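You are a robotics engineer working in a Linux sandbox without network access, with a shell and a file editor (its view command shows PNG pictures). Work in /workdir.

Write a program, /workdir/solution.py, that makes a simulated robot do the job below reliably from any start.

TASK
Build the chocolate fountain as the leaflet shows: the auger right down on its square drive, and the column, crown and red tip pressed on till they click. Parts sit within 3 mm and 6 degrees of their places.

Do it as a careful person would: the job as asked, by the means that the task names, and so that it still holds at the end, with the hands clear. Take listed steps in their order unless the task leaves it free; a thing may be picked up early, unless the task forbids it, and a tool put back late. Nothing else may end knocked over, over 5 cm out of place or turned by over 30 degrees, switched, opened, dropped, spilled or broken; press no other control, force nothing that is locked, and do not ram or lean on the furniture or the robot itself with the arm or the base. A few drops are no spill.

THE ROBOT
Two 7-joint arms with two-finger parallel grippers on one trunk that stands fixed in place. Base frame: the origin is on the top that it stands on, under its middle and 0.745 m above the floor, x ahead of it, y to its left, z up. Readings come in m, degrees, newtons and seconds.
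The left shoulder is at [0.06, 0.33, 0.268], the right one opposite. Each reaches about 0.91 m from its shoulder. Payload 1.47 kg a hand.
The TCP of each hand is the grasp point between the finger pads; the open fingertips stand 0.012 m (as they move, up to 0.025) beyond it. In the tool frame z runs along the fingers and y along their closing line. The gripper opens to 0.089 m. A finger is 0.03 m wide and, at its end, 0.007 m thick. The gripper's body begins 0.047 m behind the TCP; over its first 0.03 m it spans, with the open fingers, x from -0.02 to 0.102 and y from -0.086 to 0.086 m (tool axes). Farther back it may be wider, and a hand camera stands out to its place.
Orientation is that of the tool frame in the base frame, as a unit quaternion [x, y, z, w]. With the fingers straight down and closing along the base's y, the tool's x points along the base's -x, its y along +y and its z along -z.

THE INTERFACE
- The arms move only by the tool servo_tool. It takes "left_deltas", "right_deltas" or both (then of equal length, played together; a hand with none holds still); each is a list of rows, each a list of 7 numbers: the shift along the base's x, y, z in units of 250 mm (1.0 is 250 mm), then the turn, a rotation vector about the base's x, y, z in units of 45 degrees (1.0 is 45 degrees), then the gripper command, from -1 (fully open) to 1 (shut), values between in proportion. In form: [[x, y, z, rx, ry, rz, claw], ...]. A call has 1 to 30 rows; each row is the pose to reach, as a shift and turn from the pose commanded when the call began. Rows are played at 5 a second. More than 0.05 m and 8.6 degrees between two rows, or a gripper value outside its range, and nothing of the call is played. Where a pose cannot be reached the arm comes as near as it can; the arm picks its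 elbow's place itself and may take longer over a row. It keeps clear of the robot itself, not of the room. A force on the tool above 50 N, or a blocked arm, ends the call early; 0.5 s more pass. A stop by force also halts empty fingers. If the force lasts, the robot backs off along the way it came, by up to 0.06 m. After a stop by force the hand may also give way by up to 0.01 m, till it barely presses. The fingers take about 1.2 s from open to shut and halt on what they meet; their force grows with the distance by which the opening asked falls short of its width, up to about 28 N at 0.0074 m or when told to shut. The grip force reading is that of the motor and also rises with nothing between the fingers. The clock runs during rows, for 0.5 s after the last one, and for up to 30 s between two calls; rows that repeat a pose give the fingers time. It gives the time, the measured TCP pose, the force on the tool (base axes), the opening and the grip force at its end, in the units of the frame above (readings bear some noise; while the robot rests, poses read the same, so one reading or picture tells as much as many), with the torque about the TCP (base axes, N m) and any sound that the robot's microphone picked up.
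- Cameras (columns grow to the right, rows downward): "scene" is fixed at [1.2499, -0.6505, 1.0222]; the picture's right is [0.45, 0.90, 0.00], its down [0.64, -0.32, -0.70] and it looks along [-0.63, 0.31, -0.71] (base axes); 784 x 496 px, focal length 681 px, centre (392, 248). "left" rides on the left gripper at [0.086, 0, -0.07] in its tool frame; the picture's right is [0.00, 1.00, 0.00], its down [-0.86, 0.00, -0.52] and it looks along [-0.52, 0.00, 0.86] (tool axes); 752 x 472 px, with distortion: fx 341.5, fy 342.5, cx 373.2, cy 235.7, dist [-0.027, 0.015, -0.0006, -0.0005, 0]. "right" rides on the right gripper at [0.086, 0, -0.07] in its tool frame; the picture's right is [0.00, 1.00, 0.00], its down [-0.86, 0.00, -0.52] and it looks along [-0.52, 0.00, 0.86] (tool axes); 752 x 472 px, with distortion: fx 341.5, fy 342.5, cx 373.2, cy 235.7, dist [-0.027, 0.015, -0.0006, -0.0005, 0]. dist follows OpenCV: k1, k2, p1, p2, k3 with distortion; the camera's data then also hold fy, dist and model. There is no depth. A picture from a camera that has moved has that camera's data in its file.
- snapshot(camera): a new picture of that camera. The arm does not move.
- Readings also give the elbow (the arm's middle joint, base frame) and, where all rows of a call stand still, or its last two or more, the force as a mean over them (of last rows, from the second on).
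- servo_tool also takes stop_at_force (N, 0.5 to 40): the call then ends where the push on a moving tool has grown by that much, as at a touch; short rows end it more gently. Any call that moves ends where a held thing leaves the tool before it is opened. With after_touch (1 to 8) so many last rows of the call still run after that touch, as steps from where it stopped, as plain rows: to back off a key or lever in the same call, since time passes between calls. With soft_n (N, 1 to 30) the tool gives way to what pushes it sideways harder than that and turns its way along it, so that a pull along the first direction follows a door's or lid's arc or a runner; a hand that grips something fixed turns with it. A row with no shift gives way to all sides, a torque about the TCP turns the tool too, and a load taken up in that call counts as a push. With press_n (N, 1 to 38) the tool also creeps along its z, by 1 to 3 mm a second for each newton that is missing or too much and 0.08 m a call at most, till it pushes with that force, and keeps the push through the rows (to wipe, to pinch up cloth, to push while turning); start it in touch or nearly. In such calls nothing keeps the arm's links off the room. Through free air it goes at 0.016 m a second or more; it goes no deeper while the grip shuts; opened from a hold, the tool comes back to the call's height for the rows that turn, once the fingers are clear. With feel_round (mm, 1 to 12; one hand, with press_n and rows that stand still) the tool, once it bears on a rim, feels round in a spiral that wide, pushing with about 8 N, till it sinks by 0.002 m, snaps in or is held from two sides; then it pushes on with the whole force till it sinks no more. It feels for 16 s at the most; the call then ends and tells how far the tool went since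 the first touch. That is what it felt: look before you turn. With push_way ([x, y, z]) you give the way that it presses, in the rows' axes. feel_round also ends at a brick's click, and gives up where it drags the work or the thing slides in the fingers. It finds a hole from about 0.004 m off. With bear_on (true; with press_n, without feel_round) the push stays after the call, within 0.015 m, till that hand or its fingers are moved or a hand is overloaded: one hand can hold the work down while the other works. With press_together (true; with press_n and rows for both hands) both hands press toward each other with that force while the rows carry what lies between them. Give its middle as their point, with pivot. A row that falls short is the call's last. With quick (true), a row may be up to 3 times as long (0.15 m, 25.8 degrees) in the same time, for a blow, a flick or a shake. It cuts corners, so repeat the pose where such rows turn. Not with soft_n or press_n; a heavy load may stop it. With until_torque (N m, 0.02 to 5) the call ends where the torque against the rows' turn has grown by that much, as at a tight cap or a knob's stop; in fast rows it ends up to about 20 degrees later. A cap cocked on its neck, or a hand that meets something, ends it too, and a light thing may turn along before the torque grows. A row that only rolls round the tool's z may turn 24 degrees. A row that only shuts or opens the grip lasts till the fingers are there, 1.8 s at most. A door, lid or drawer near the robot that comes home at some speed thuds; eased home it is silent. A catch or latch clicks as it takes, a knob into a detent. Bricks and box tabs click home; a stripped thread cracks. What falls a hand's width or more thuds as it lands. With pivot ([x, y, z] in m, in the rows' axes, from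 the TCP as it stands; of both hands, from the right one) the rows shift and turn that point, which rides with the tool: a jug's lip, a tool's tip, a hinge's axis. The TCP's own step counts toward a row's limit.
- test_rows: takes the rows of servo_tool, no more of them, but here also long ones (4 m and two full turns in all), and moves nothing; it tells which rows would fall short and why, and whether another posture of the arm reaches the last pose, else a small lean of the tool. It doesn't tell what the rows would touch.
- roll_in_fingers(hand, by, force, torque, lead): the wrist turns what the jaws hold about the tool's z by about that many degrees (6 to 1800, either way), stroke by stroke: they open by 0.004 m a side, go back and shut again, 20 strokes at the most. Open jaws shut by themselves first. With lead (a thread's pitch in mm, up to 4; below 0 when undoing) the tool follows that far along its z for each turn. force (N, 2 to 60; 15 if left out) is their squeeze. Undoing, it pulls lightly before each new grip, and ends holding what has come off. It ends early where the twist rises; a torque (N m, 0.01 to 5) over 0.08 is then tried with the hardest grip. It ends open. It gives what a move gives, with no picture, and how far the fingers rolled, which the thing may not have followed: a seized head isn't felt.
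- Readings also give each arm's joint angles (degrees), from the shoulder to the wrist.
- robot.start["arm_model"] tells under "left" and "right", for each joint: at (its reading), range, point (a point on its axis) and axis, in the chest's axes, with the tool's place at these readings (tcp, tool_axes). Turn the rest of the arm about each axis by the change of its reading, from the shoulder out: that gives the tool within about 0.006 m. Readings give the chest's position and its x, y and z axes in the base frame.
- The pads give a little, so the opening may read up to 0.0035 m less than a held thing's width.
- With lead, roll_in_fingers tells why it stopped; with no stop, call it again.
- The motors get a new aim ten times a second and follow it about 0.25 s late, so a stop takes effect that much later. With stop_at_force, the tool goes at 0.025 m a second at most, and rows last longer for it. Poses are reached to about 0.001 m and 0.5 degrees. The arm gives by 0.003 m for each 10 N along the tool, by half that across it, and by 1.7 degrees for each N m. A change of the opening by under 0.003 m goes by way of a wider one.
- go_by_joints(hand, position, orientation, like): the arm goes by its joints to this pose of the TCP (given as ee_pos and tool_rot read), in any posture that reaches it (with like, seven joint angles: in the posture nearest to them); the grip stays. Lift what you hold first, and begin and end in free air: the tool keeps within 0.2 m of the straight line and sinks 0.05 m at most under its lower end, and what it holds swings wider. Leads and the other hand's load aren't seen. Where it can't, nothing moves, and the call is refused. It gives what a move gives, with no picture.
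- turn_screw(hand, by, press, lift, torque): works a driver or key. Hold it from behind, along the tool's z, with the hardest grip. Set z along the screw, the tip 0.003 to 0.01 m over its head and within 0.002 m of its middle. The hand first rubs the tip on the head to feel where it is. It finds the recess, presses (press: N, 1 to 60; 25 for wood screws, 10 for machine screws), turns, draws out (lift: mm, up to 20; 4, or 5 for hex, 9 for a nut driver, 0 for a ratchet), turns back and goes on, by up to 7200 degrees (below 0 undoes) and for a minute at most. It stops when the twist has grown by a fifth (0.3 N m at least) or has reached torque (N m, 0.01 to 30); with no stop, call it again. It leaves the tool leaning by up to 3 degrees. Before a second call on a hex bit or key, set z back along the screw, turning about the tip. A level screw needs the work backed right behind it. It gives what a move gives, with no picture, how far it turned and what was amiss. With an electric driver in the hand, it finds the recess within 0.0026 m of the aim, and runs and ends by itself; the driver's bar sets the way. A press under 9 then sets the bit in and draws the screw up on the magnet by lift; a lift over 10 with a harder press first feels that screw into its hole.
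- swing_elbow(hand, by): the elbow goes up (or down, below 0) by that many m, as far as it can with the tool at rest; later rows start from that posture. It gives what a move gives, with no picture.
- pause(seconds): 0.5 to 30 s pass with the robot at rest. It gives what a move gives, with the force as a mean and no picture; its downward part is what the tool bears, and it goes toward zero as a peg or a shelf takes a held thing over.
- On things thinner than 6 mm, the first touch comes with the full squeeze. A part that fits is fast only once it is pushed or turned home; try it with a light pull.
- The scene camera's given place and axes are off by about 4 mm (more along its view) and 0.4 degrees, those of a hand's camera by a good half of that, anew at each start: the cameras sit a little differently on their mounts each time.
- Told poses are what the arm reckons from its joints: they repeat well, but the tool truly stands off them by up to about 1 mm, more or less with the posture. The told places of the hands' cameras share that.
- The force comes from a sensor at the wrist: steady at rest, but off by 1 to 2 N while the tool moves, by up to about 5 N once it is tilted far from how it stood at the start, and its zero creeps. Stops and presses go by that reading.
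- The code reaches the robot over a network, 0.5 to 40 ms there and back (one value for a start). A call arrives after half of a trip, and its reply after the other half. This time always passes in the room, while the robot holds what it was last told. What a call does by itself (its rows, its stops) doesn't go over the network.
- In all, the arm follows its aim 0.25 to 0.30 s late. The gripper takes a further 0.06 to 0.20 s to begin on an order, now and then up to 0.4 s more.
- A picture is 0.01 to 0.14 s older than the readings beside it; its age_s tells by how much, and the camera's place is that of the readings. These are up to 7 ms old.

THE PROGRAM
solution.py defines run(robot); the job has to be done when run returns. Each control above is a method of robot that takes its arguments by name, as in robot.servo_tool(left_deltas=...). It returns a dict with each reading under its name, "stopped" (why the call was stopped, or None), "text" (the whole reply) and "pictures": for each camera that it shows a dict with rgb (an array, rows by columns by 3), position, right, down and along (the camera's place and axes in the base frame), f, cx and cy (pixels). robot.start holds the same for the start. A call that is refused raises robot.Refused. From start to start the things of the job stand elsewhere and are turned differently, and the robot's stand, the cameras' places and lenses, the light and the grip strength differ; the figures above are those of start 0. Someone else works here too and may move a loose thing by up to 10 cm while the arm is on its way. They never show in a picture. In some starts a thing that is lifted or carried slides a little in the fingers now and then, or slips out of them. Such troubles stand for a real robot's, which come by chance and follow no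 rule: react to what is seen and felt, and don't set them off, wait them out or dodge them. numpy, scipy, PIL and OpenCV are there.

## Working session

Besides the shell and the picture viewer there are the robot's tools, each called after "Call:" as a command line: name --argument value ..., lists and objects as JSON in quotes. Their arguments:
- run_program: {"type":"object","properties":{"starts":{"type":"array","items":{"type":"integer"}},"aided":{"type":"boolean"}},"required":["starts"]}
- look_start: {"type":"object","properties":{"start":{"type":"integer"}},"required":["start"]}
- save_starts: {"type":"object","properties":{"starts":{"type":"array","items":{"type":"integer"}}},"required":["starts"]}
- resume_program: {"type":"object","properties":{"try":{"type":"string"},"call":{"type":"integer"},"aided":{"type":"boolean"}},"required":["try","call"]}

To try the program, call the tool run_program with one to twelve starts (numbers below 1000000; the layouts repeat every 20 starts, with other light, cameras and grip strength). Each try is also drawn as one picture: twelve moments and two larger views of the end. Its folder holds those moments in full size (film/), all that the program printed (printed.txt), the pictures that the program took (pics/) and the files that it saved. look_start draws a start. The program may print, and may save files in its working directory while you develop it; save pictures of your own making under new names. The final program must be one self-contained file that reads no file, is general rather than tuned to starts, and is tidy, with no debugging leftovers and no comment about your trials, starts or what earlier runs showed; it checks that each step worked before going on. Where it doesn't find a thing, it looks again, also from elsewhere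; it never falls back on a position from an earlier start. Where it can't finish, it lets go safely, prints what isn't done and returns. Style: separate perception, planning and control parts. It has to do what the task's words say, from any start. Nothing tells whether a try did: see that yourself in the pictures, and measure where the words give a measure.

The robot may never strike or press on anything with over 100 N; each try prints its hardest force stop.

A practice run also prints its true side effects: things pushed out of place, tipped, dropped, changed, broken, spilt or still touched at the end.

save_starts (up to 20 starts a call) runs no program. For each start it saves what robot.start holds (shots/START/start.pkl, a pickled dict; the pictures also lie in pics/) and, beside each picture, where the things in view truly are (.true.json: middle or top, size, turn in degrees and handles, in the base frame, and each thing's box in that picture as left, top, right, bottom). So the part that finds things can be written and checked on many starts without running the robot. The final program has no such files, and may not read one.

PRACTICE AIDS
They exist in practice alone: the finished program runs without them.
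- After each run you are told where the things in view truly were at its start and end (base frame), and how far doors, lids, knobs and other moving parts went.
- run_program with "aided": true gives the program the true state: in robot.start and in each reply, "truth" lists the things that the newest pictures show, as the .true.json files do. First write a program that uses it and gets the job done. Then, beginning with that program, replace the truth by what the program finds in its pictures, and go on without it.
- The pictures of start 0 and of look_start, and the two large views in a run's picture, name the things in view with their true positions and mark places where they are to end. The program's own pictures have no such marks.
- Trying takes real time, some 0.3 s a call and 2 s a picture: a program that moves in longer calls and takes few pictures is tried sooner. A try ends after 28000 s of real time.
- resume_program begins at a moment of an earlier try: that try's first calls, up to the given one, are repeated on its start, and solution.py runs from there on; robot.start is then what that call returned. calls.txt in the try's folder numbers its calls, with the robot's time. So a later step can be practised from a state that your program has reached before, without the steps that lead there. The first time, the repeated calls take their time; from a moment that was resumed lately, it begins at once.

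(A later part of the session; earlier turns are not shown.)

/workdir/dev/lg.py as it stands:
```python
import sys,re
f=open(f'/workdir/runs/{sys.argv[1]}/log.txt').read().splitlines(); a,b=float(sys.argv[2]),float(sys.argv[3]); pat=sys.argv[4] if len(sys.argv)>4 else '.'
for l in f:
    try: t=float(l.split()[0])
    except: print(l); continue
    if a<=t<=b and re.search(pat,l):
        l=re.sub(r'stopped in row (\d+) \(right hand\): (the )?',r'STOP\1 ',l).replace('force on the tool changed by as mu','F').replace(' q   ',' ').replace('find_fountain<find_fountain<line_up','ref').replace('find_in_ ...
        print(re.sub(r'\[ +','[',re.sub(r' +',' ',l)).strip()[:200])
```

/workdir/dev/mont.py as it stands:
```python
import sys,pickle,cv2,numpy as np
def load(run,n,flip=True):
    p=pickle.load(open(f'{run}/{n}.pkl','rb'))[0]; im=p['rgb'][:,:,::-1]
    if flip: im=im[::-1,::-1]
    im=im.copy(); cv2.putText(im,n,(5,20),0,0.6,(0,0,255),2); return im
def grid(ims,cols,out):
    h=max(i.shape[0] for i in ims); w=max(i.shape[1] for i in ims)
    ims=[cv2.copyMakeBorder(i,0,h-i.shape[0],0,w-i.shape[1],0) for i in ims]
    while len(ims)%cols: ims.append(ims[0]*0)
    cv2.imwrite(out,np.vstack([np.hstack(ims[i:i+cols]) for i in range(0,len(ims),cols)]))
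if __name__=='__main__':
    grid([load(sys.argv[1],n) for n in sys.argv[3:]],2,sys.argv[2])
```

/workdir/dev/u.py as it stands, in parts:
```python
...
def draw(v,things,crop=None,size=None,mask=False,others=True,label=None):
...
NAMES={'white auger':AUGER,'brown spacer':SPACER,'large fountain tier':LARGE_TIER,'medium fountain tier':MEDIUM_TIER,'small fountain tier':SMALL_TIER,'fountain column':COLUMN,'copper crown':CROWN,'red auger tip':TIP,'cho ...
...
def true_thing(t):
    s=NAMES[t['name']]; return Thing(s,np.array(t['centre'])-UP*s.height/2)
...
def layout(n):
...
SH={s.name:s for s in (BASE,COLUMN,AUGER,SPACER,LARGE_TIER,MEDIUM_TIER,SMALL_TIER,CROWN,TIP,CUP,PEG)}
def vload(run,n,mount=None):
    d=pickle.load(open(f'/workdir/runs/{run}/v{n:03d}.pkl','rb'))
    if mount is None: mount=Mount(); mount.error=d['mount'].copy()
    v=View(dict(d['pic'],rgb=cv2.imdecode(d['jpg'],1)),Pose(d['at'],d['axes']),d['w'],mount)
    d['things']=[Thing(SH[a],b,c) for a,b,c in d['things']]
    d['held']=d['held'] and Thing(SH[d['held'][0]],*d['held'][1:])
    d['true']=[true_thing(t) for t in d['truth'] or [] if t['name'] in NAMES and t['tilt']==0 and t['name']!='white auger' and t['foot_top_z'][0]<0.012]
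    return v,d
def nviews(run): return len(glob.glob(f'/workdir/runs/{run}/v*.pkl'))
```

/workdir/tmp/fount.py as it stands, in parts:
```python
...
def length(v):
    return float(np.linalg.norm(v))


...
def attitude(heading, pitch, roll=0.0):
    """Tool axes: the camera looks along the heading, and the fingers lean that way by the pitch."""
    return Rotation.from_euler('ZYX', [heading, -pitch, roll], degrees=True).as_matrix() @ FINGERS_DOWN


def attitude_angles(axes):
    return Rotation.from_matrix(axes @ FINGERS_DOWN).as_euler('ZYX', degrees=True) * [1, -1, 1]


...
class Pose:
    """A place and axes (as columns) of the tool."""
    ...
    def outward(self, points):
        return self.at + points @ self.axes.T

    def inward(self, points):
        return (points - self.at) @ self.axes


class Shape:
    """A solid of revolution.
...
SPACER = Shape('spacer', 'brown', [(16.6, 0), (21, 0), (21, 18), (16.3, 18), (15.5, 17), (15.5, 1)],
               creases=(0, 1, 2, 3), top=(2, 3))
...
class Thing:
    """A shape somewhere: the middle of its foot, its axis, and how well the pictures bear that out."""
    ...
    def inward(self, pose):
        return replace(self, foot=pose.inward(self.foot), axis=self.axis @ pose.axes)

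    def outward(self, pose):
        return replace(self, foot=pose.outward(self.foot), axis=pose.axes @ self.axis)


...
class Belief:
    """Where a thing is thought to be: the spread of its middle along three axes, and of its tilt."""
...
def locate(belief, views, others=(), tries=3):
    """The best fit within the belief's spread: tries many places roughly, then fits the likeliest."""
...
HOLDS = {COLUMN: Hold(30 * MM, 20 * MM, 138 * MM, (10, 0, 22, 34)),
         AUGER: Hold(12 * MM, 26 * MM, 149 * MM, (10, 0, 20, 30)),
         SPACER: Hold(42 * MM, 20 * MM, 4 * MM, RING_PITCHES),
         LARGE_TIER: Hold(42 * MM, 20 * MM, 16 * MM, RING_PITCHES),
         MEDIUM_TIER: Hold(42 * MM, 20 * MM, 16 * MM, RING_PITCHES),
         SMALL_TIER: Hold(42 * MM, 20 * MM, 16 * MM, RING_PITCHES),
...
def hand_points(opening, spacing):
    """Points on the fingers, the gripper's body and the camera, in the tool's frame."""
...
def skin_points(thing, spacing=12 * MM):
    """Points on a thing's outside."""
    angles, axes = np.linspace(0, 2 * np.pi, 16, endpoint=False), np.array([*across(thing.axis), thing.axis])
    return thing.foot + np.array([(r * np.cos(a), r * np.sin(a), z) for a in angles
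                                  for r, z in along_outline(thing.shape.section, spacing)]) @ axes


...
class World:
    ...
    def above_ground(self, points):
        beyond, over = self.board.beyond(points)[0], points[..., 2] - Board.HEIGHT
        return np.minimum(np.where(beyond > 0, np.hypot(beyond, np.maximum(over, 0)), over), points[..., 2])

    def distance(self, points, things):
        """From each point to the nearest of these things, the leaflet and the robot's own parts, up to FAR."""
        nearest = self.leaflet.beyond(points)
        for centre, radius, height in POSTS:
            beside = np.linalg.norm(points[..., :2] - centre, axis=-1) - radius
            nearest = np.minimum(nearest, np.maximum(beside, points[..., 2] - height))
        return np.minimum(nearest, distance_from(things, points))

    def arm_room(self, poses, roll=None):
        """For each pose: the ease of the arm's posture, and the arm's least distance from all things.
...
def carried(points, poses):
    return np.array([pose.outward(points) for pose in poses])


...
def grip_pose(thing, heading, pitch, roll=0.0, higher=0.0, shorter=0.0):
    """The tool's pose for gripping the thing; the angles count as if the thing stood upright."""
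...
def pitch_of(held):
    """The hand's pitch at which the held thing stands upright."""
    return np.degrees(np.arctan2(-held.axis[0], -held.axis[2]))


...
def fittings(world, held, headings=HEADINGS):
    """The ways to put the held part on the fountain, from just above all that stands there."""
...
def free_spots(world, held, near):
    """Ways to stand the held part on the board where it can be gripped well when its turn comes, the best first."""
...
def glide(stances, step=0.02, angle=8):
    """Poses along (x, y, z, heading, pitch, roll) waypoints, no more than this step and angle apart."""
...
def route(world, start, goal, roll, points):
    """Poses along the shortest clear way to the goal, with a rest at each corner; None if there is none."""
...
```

```bash
cd /workdir && python3 dev/lg.py 011_start40 370 999 'LOOK|tip|auger@' | cut -c1-170 | head -40; python3 dev/lg.py 011_start43 699 999 'LOOK|tip|auger@|feel' | cut -c1-170
```

```text
372.3 #187 LOOK 43 sight<take
372.3 #187 locate sight<take red tip@[661. -246.6 9.6] t1.9 s0.72 err[-2. 1.1 -0.4] tt0 moved [-0. 1.2 -0.4] 1.9deg
376.6 #190 LOOK 44 sight<take
376.6 #190 locate sight<take red tip@[661.1 -246.8 8.5] t0.6 s0.50 err[-1.9 1.1 -1.5] tt0 moved [0.1 0. -1.5] 0.6deg
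381.6 #194 LOOK 45 set_down
381.6 #194 locate inhand<set_down red tip@[655.6 -246.6 45.4] t1.3 s0.61 err[-0.2 4.3 -4.6] tt1 moved [0.2 3.6 -4.4] 1.3deg
390.9 #200 LOOK 46 sight<take
390.9 #200 locate sight<take red tip@[653.4 -253.5 9.5] t1.4 s0.65 err[-2.5 1.3 -0.5] tt0 moved [-1.5 -3.7 -0.5] 1.4deg
395.1 #203 LOOK 47 sight<take
395.1 #203 locate sight<take red tip@[653.9 -252.5 7.9] t1.5 s0.58 err[-2.3 2.3 -2.1] tt0 moved [0.2 1. -2.1] 1.5deg
402.1 #208 LOOK 48 line_up<put_on
402.1 #208 locate inhand<line_up<put_on red tip@[489.6 -252.5 251.4] t1.1 s0.55 err[0.7 4.3 -3.6] tt1 moved [0.8 2.6 -4.1] 1.3deg
402.1 #208 locate line_up<put_on auger@[489.6 -254.7 64.1] t0.6 s0.61 err[-1.2 0.5 0.1] tt0 moved [-0.6 0.3 0.1] 0.6deg
406.6 #212 LOOK 49 line_up<put_on
406.6 #212 locate inhand<line_up<put_on red tip@[488.2 -253.7 254.1] t0.2 s0.54 err[0.2 3.3 -3.9] tt1 moved [0.2 0. -0.4] 0.3deg
406.6 #212 locate line_up<put_on auger@[489.4 -254.9 64.2] t0.5 s0.58 err[-1.4 0.3 0.1] tt0 moved [-0.6 0.3 0.1] 0.5deg
416.7 #218 LOOK 50 finish_step<put_on
416.7 #218 locate finish_step<put_on red tip@[489.1 -253.1 234.4] t0.2 s0.38 err[1.1 4.9 -2.6] tt21 moved [-0.2 1.9 2.4] 0.2deg
699.8 #332 LOOK 95 sight<take
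699.8 #332 locate sight<take red tip@[695.2 -177.4 9.3] t1.2 s0.72 err[0.1 -0.6 -0.7] tt0 moved [-0. 1.3 -0.7] 1.2deg
704.0 #334 feel<take [694.6 -176.9 40.5] [90.3 -0. -0.3] F [0.1 -0.1 0.2] w38.0
704.0 #335 LOOK 96 sight<take
704.0 #335 locate sight<take red tip@[695.1 -176.1 8. ] t1.3 s0.70 err[0.1 0.7 -2. ] tt0 moved [-0.1 1.2 -2. ] 1.3deg
710.6 #339 LOOK 97 line_up<put_on
710.6 #339 locate inhand<line_up<put_on red tip@[541.4 -257. 255. ] t0.7 s0.52 err[1.3 1. -2. ] tt0 moved [1.3 0.3 -2. ] 1.0deg
710.6 #339 locate line_up<put_on auger@[541. -257. 63.8] t0.4 s0.62 err[0.3 -1. -0.2] tt0 moved [-0.4 0.1 -0.2] 0.4deg
715.0 #341 feel<lower<put_on [538.8 -258.2 270. ] [59.7 -0.9 0.4] F [0.1 0.1 1.5] w18.0 foot[540.4 -257.3 237.1]
717.7 #342 feel<press_home<put_on [539.9 -257.9 261.9] [59.8 -0.5 0. ] F [-0.4 0.3 10.5] w18.0 foot[541.8 -256.9 229.1] HEARD snap
722.0 #347 LOOK 98 finish_step<put_on
722.0 #347 locate finish_step<put_on red tip@[540.6 -255.1 229.7] t0.2 s0.56 err[0.6 0.8 -2.3] tt0 moved [-0.2 1.9 -2.3] 0.2deg
```

```bash
cd /workdir && cat > tmp/m2.py <<'E'
import sys; sys.path.insert(0,'dev')
from u import *
ims=[]
for run,ns in (('011_start40',(43,44,45,48)),('011_start43',(95,96,97,98))):
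  for n in ns:
    v,d=vload(run,n)
    t=true_thing([t for t in d['truth'] if t['name']=='red auger tip'][0])
    ims.append(draw(v,[t],crop=t,size=340,label=f'{run[-2:]} {n}'))
cv2.imwrite('tmp/a.png',np.vstack([np.hstack(ims[:4]),np.hstack(ims[4:])]))
E
OMP_NUM_THREADS=1 python3 tmp/m2.py
```

```text
(no output)
```

View /workdir/tmp/a.png

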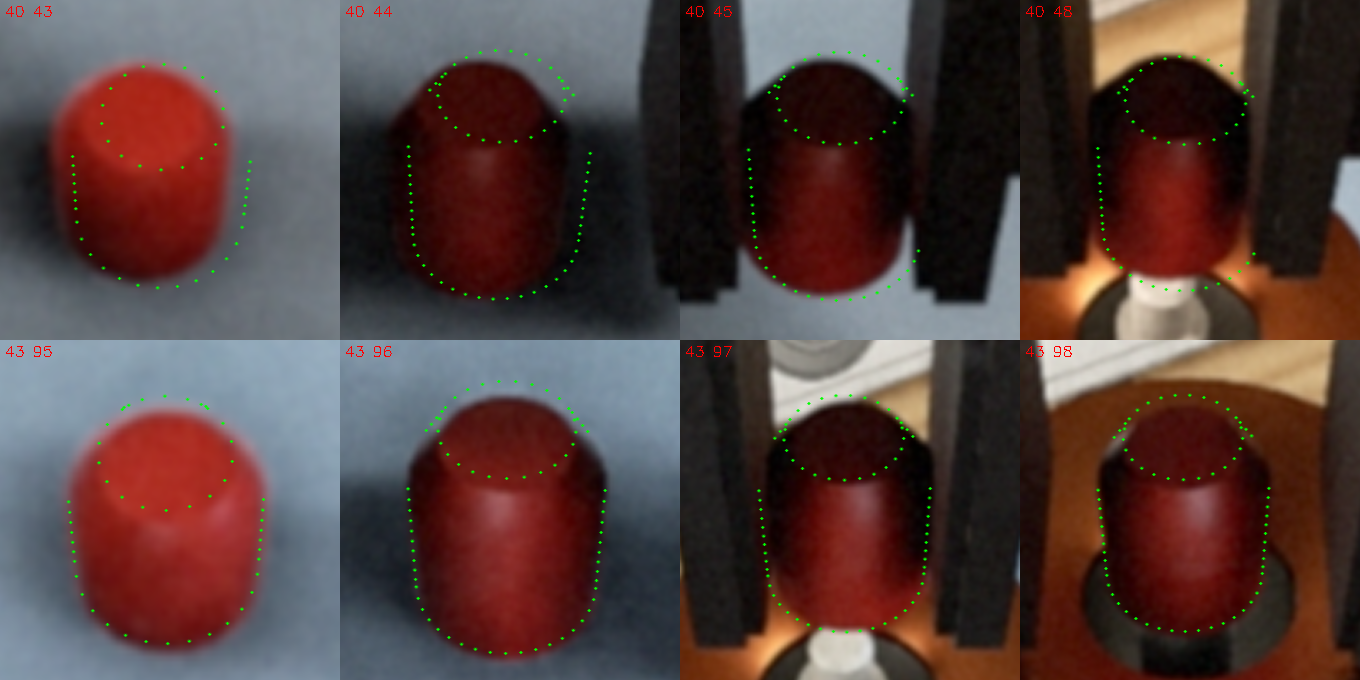

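```bash
cd /workdir && cat > tmp/m3.py <<'E'
import sys; sys.path.insert(0,'dev')
from u import *
V=[]
for run,ns in (('011_start40',(43,44,46,47)),('011_start43',(95,96))):
  for n in ns:
    v,d=vload(run,n); V.append((v,true_thing([t for t in d['truth'] if t['name']=='red auger tip'][0])))
out=[]
for rt in (4.6,5,5.4,6):
  for zs in (13,14,15,16):
    for r in (9,):
      S=Shape('t','red',[(4.3, 0), (r, 0), (r, zs), (rt, 20), (0, 20), (0, 10), (4.3, 10)],(1,3),(1,2,3))
      R=[locate(Belief(Thing(S,t.foot),(3e-3,3e-3,.1e-3),.2),[v]) for v,t in V]
      F=[locate(Belief(x,(3e-3,3e-3,4e-3),.2),[v]) for x,(v,t) in zip(R,V)]
      print(rt,zs,r,'sup %.3f'%np.mean([x.support for x in R]),'free z',np.array([x.foot[2]*1e3-10 for x in F]).round(1),'%.3f'%np.mean([x.support for x in F]))
E
OMP_NUM_THREADS=1 python3 tmp/m3.py
```

```text
4.6 13 9 sup 0.590 free z [ 0.6  1.2  0.4  0.6 -1.   0.8] 0.589
4.6 14 9 sup 0.589 free z [ 0.5  0.5  0.5 -0.1 -1.1  0.4] 0.587
4.6 15 9 sup 0.593 free z [ 0.6  0.   0.4 -0.4 -1.7  0.2] 0.592
4.6 16 9 sup 0.574 free z [ 0.5  0.2  0.4 -0.5 -1.6 -0.1] 0.573
5 13 9 sup 0.605 free z [-0.8  0.4 -0.7 -0.2 -0.9  0. ] 0.607
5 14 9 sup 0.592 free z [-0.7 -0.5 -0.7 -1.3 -1.7 -0.5] 0.597
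5 15 9 sup 0.594 free z [-0.6 -0.9 -0.6 -1.5 -1.9 -0.9] 0.601
5 16 9 sup 0.584 free z [-0.7 -0.4 -0.4 -1.4 -1.9 -1.2] 0.591
5.4 13 9 sup 0.621 free z [-1.9 -0.6 -1.8 -1.6 -2.  -2. ] 0.629
5.4 14 9 sup 0.613 free z [-1.4 -1.6 -1.6 -2.4 -2.8 -1.7] 0.617
5.4 15 9 sup 0.604 free z [-1.4 -1.9 -1.6 -2.8 -2.9 -2.1] 0.625
5.4 16 9 sup 0.603 free z [-1.3 -2.1 -1.5 -2.9 -2.9 -2.1] 0.624
6 13 9 sup 0.618 free z [-3.4 -3.5 -3.  -4.2 -4.1 -3.7] 0.647
6 14 9 sup 0.616 free z [-4.  -3.5 -5.  -4.2 -4.9 -3.5] 0.662
6 15 9 sup 0.596 free z [-3.3 -4.  -4.2 -4.5 -5.  -3.6] 0.655
6 16 9 sup 0.592 free z [-3.2 -4.  -4.2 -4.4 -5.  -3.7] 0.651
```

```bash
cd /workdir && cat > dev/slides.py <<'E'
import sys; sys.path.insert(0,'/workdir/dev')
from u import *
np.set_printoptions(precision=1)
for run in sys.argv[1:]:
    prev=None; ref=None
    for n in range(1,nviews(run)+1):
        d=pickle.load(open(f'/workdir/runs/{run}/v{n:03d}.pkl','rb')); P=Pose(d['at'],d['axes'])
        if d['held'] and d['truth']:
            c=[t for t in d['truth'] if NAMES.get(t['name']) is SH[d['held'][0]]]
            if not c: continue
            t=min(c,key=lambda t:length(t['centre']-P.at)); now=P.inward(np.array(t['centre']))
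            if ref is None:
                c=[t for t in prev['truth'] if NAMES.get(t['name']) is SH[d['held'][0]]]
                t0=min(c,key=lambda t:length(t['centre']-prev['at'])); ref=Pose(prev['at'],prev['axes']).inward(np.array(t0['centre'])); last=ref; first=True
            h=Thing(SH[d['held'][0]],*d['held'][1:]); up=h.axis; fw=np.cross(up,[0,1,0])
            if first or length((now-last)*[1,0,1])>1.5e-3: print(run[-2:],n,d['held'][0],'pitch %.0f'%pitch_of(h),'slide(fw,y,up)',np.array([(now-ref)@fw,(now-ref)[1],(now-ref)@up])*1e3,'tilt',t['tilt'],d['who'][:12])
            last=now; first=False
        else: ref=None
        prev=d
E
OMP_NUM_THREADS=1 python3 dev/slides.py 011_start40 011_start43 011_start47 011_start48
```

```text
40 8 column pitch 10 slide(fw,y,up) [-0.9  0.1  0.7] tilt 0 line_up<put_
40 12 auger pitch 31 slide(fw,y,up) [ 2.5  3.6 -3.2] tilt 1 line_up<put_
40 15 spacer pitch 42 slide(fw,y,up) [-0.8  1.5  0.9] tilt 1 line_up<put_
40 19 large tier pitch 42 slide(fw,y,up) [-0.8  1.7  0.4] tilt 1 line_up<put_
40 23 spacer pitch 42 slide(fw,y,up) [-2.1 -0.   0.7] tilt 1 line_up<put_
40 28 medium tier pitch 42 slide(fw,y,up) [ 1.7 -0.6  0.6] tilt 1 line_up<put_
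40 32 spacer pitch 42 slide(fw,y,up) [-0.5  1.3 -1. ] tilt 0 line_up<put_
40 37 small tier pitch 42 slide(fw,y,up) [-0.9  0.7  1.1] tilt 1 line_up<put_
40 41 crown pitch 0 slide(fw,y,up) [-2.2  0.2 -0.9] tilt 0 line_up<put_
40 45 red tip pitch -0 slide(fw,y,up) [ 0.   2.1 -0.1] tilt 1 set_down
40 48 red tip pitch -0 slide(fw,y,up) [ 0.6  1.2 -0.6] tilt 1 line_up<put_
43 8 column pitch 10 slide(fw,y,up) [ 0.4 -0.6 -0.3] tilt 1 line_up<put_
43 12 auger pitch 30 slide(fw,y,up) [ 0.  -0.9 -0.6] tilt 0 line_up<put_
43 39 spacer pitch 42 slide(fw,y,up) [-0.1 -0.4  0.6] tilt 0 line_up<put_
43 56 large tier pitch 42 slide(fw,y,up) [0.1 1.2 0. ] tilt 70 survey
43 66 spacer pitch 42 slide(fw,y,up) [ 2.1  1.6 -0.4] tilt 2 line_up<put_
43 70 medium tier pitch 42 slide(fw,y,up) [ 0.1 -0.9 -0.5] tilt 0 line_up<put_
43 84 spacer pitch 42 slide(fw,y,up) [-0.2 -1.6  0.1] tilt 0 line_up<put_
43 89 small tier pitch 42 slide(fw,y,up) [-0.1  1.1 -0. ] tilt 0 line_up<put_
43 93 crown pitch 15 slide(fw,y,up) [0.6 0.7 0. ] tilt 0 line_up<put_
43 97 red tip pitch -0 slide(fw,y,up) [-0.6 -0.1 -0.3] tilt 0 line_up<put_
47 8 spacer pitch 55 slide(fw,y,up) [ 0.6 -1.8  0. ] tilt 65 survey
47 14 spacer pitch 55 slide(fw,y,up) [-0.2 -1.   1.2] tilt 60 survey
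47 19 spacer pitch 55 slide(fw,y,up) [-0.6 -1.7  1.5] tilt 61 survey
47 54 spacer pitch 55 slide(fw,y,up) [-0.5 -1.1  2. ] tilt 60 survey
47 69 spacer pitch 55 slide(fw,y,up) [-0.6 -1.8  2.1] tilt 60 survey
48 8 column pitch 34 slide(fw,y,up) [ 0.8  0.  -2.4] tilt 1 line_up<put_
48 13 column pitch 34 slide(fw,y,up) [-0.5 -0.3 -2.6] tilt 1 line_up<put_
```

```bash
cd /workdir && grep -l -i "left the tool\|slip" runs/*/printed.txt runs/*/log.txt runs/*/calls.txt 2>/dev/null; for r in runs/00[2-9]*; do echo "== $r $(wc -l < $r/calls.txt) $(tail -1 $r/calls.txt)"; grep -n -i -B2 -A1 "left the tool\|thud" $r/printed.txt | cut -c1-220 | head -12; done
```

```text
runs/004_start0/printed.txt
runs/011_start48/log.txt
== runs/002_start1  
== runs/003_start0 26 26 32.9 s snapshot
== runs/004_start0 112 112 183.5 s snapshot
27-grip t 134.2 pos [0.2625, -0.3168, 0.1687] err mm [ 0.5 -0.8 -1.3] aerr 0.38 F [0.1, 0.1, 0.2] T [-0.02, 0.03, 0.0] w 0.0293 27.3 q [-33.8, -67.7, 34.2, 167.1, 31.8, 78.7, 123.4] STOP None {'hardest press of base, tru
28-lifted t 137.8 pos [0.2625, -0.3168, 0.3387] err mm [ 0.5 -0.8 -1.3] aerr 0.38 F [0.2, 0.0, -0.9] T [0.0, 0.01, 0.0] w 0.0293 27.5 q [-40.6, -61.6, 21.6, 138.5, 19.0, 100.8, 123.6] STOP None {'hardest press of base, t
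29: t 139.9 pos [0.3923, -0.1682, 0.472] err mm [0. 0. 0.] aerr 0.00 F [0.1, 0.3, -0.2] T [-0.03, 0.01, 0.01] w 0.0 22.8 q [-69.1, -42.1, 50.5, 88.0, 35.3, 116.8, 169.1] STOP stopped in row 9 (right hand): the held thing
30- t 143.9 pos [0.3995, -0.1603, 0.4383] err mm [-0.5 -0.3  0.3] aerr 0.18 F [0.2, -0.3, -0.7] T [0.12, 0.0, 0.04] w 0.0 23.1 q [-35.3, -28.3, 19.6, 124.5, 66.1, 102.5, 73.4] STOP None {'hardest press of base, trunk or 
== runs/005_start7 54 54 58.0 s snapshot
== runs/006_start7 82 82 92.0 s snapshot
== runs/007_start7 162 162 175.0 s snapshot
37-   truth brown spacer [0.152, -0.122, 0.009] 85.0 0 [0.0, 0.018]
38-   truth brown spacer [0.81, -0.163, 0.016] -92.0 21 [0.0, 0.032]
39:open t 142.3 [ 489.5 -262.2  252.9] e [0.  0.1 0.1] 0.1 F [0.2, 0.3, 0.4] T [-0.06, 0.04, -0.01] w 0.0547  {'heard': 'thud'}
40-away t 145.1 [ 484.1 -292.1  300.1] e [-0.2 -0.3  0.1] 0.1 F [0.3, 0.5, 0.0] T [-0.05, 0.04, 0.0] w 0.0547  
== runs/008_start7 267 267 293.4 s snapshot
== runs/009_start1 12 12 15.6 s snapshot
== runs/009_start10 13 13 17.1 s snapshot
== runs/009_start14 12 12 16.1 s snapshot
== runs/009_start2 12 12 16.6 s snapshotbash: runs/002_start1/calls.txt: No such file or directory
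tail: cannot open 'runs/002_start1/calls.txt' for reading: No such file or directory
grep: runs/002_start1/printed.txt: No such file or directory
```

```bash
cd /workdir && cat >> dev/u.py <<'E'
def world_of(run,n):
    v,d=vload(run,n); L=layout(int(run.split('start')[1])%20); T=d['things']; k=1+d['done']
    return replace(L,base=T[0],done=d['done'],loose=tuple(t for t in T[k:] if t.shape in HOLDS),fixed=tuple(t for t in T[k:] if t.shape not in HOLDS)),d
def profile(world,poses,roll,points):
    comfort, room = world.arm_room(poses, roll); swept = carried(points, poses)
    clear = np.minimum(world.distance(swept, world.things), world.above_ground(swept)).min(1)
    print(' comfort',comfort.astype(int),'\n room',(room*1e3).astype(int),'\n clear',(clear*1e3).astype(int))
E
cat > tmp/r1.py <<'E'
import sys; sys.path.insert(0,'dev')
from u import *
W,d=world_of('011_start43',56); held=d['held']
start=Pose(np.array([.4156,-.1527,.1138]),attitude(-105,42.4))
ways=fittings(W,held); print([(int(attitude_angles(w.pose.axes)[0]),round(w.merit,2)) for w in ways])
pts=np.vstack([hand_points(HOLDS[held.shape].width,0.02),skin_points(held)])
for w in ways: print(int(attitude_angles(w.pose.axes)[0]),route(W,start,w.hover,-30,pts) is not None,end='; ')
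a=np.r_[start.at,attitude_angles(start.axes)]; up=a.copy(); up[2]=0.34
profile(W,glide([a,up]),-30,pts)
print('47')
W,d=world_of('011_start47',8); held=d['held']; print(pitch_of(held),held.foot,held.axis)
t=time.time(); ways=free_spots(W,held,np.array([.8,-.16,.1])); print(len(ways),time.time()-t)
for p in (42,47,50,52,55):
  th=Thing(SPACER,np.array([.7,-.22,.01])); P=grip_pose(th,90,p); print(p,W.above_ground(P.outward(hand_points(.05,.009))).min())
E
OMP_NUM_THREADS=1 python3 tmp/r1.py;  python3 dev/lg.py 011_start47 45 60 | cut -c1-170
```

```text
[(59, 2.0), (74, 2.0), (90, 2.0), (105, 2.0), (120, 2.0), (-104, 2.0), (-90, 2.0), (-75, 2.0), (-60, 2.0), (-45, 2.0), (-30, np.float64(1.78)), (135, np.float64(1.77)), (-119, np.float64(1.73)), (44, np.float64(1.72)), (150, np.float64(1.54)), (-135, np.float64(1.51)), (-15, np.float64(1.43))]
59 False; 74 False; 90 False; 105 False; 120 False; -104 False; -90 False; -75 False; -60 False; -45 False; -30 False; 135 False; -119 False; 44 False; 150 False; -135 False; -15 False;  comfort [58 57 55 54 52 50 48 46 43 41 38 35 32] 
 room [30 30 30 30 30 30 30 30 30 30 30 30 30] 
 clear [ 17   8  16  34  52  71  84  84  84  87  90  98 100]
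47
55.046991699263685 [0.02 0.   0.03] [-0.82 -0.   -0.57]
0 1.5606615543365479
42 0.004789007482941714
47 0.004539206617727101
50 -0.0017076634647417138
52 -0.005864607915140088
55 -0.012075911042524748
47.1 #16 travel<hover<take [808.7 -168.2 100. ] [21.2 31.1 13. ] F [0.1 0.3 -0.5] w62.0 q [-4, 53, 20, 73, 10, 29, 151]
48.2 #17 raise_elbow<travel<hover [808.8 -168.1 100.5] [21.2 31. 13.1] F [0. 0.5 0.1] w62.0 q [1, 52, 11, 72, 21, 31, 145]
48.2 #17 HOVER take k 0 merit 1.22 slack 13.0
48.2 #18 LOOK 6 sight<take
48.2 #18 locate sight<take spacer@[807.3 -163.1 6.7] t20.7 s0.66 err[0.5 -0.1 -0.9] tt21 moved [0.8 -0.2 -1.2] 1.9deg
49.3 #19 move<take [808.5 -168.1 98.5] [21.6 33.2 12.2] F [0.1 0.4 -0.4] w62.0
52.4 #20 feel<take [808.5 -169.6 38.6] [21.4 33.5 12.7] F [-0.1 0.3 -0.3] w62.0
52.4 #21 LOOK 7 sight<take
52.4 #21 locate sight<take spacer@[806. -163.3 6.4] t24.2 s0.72 err[-0.3 -0.3 -1.3] tt21 moved [-0.9 -0.2 -0.4] 3.5deg
54.5 #22 set_opening<take [808.5 -169.6 38.7] [21.4 33.5 12.7] F [0.1 0.2 -0.2] w41.9
56.0 #23 move<come_out<take [808.5 -170.1 99.9] [21.4 33.5 12.7] F [0.2 0.4 -0.2] w41.9 foot[806.3 -164.4 67.5]
56.0 #23 SETBACK the hand finds no way there
```

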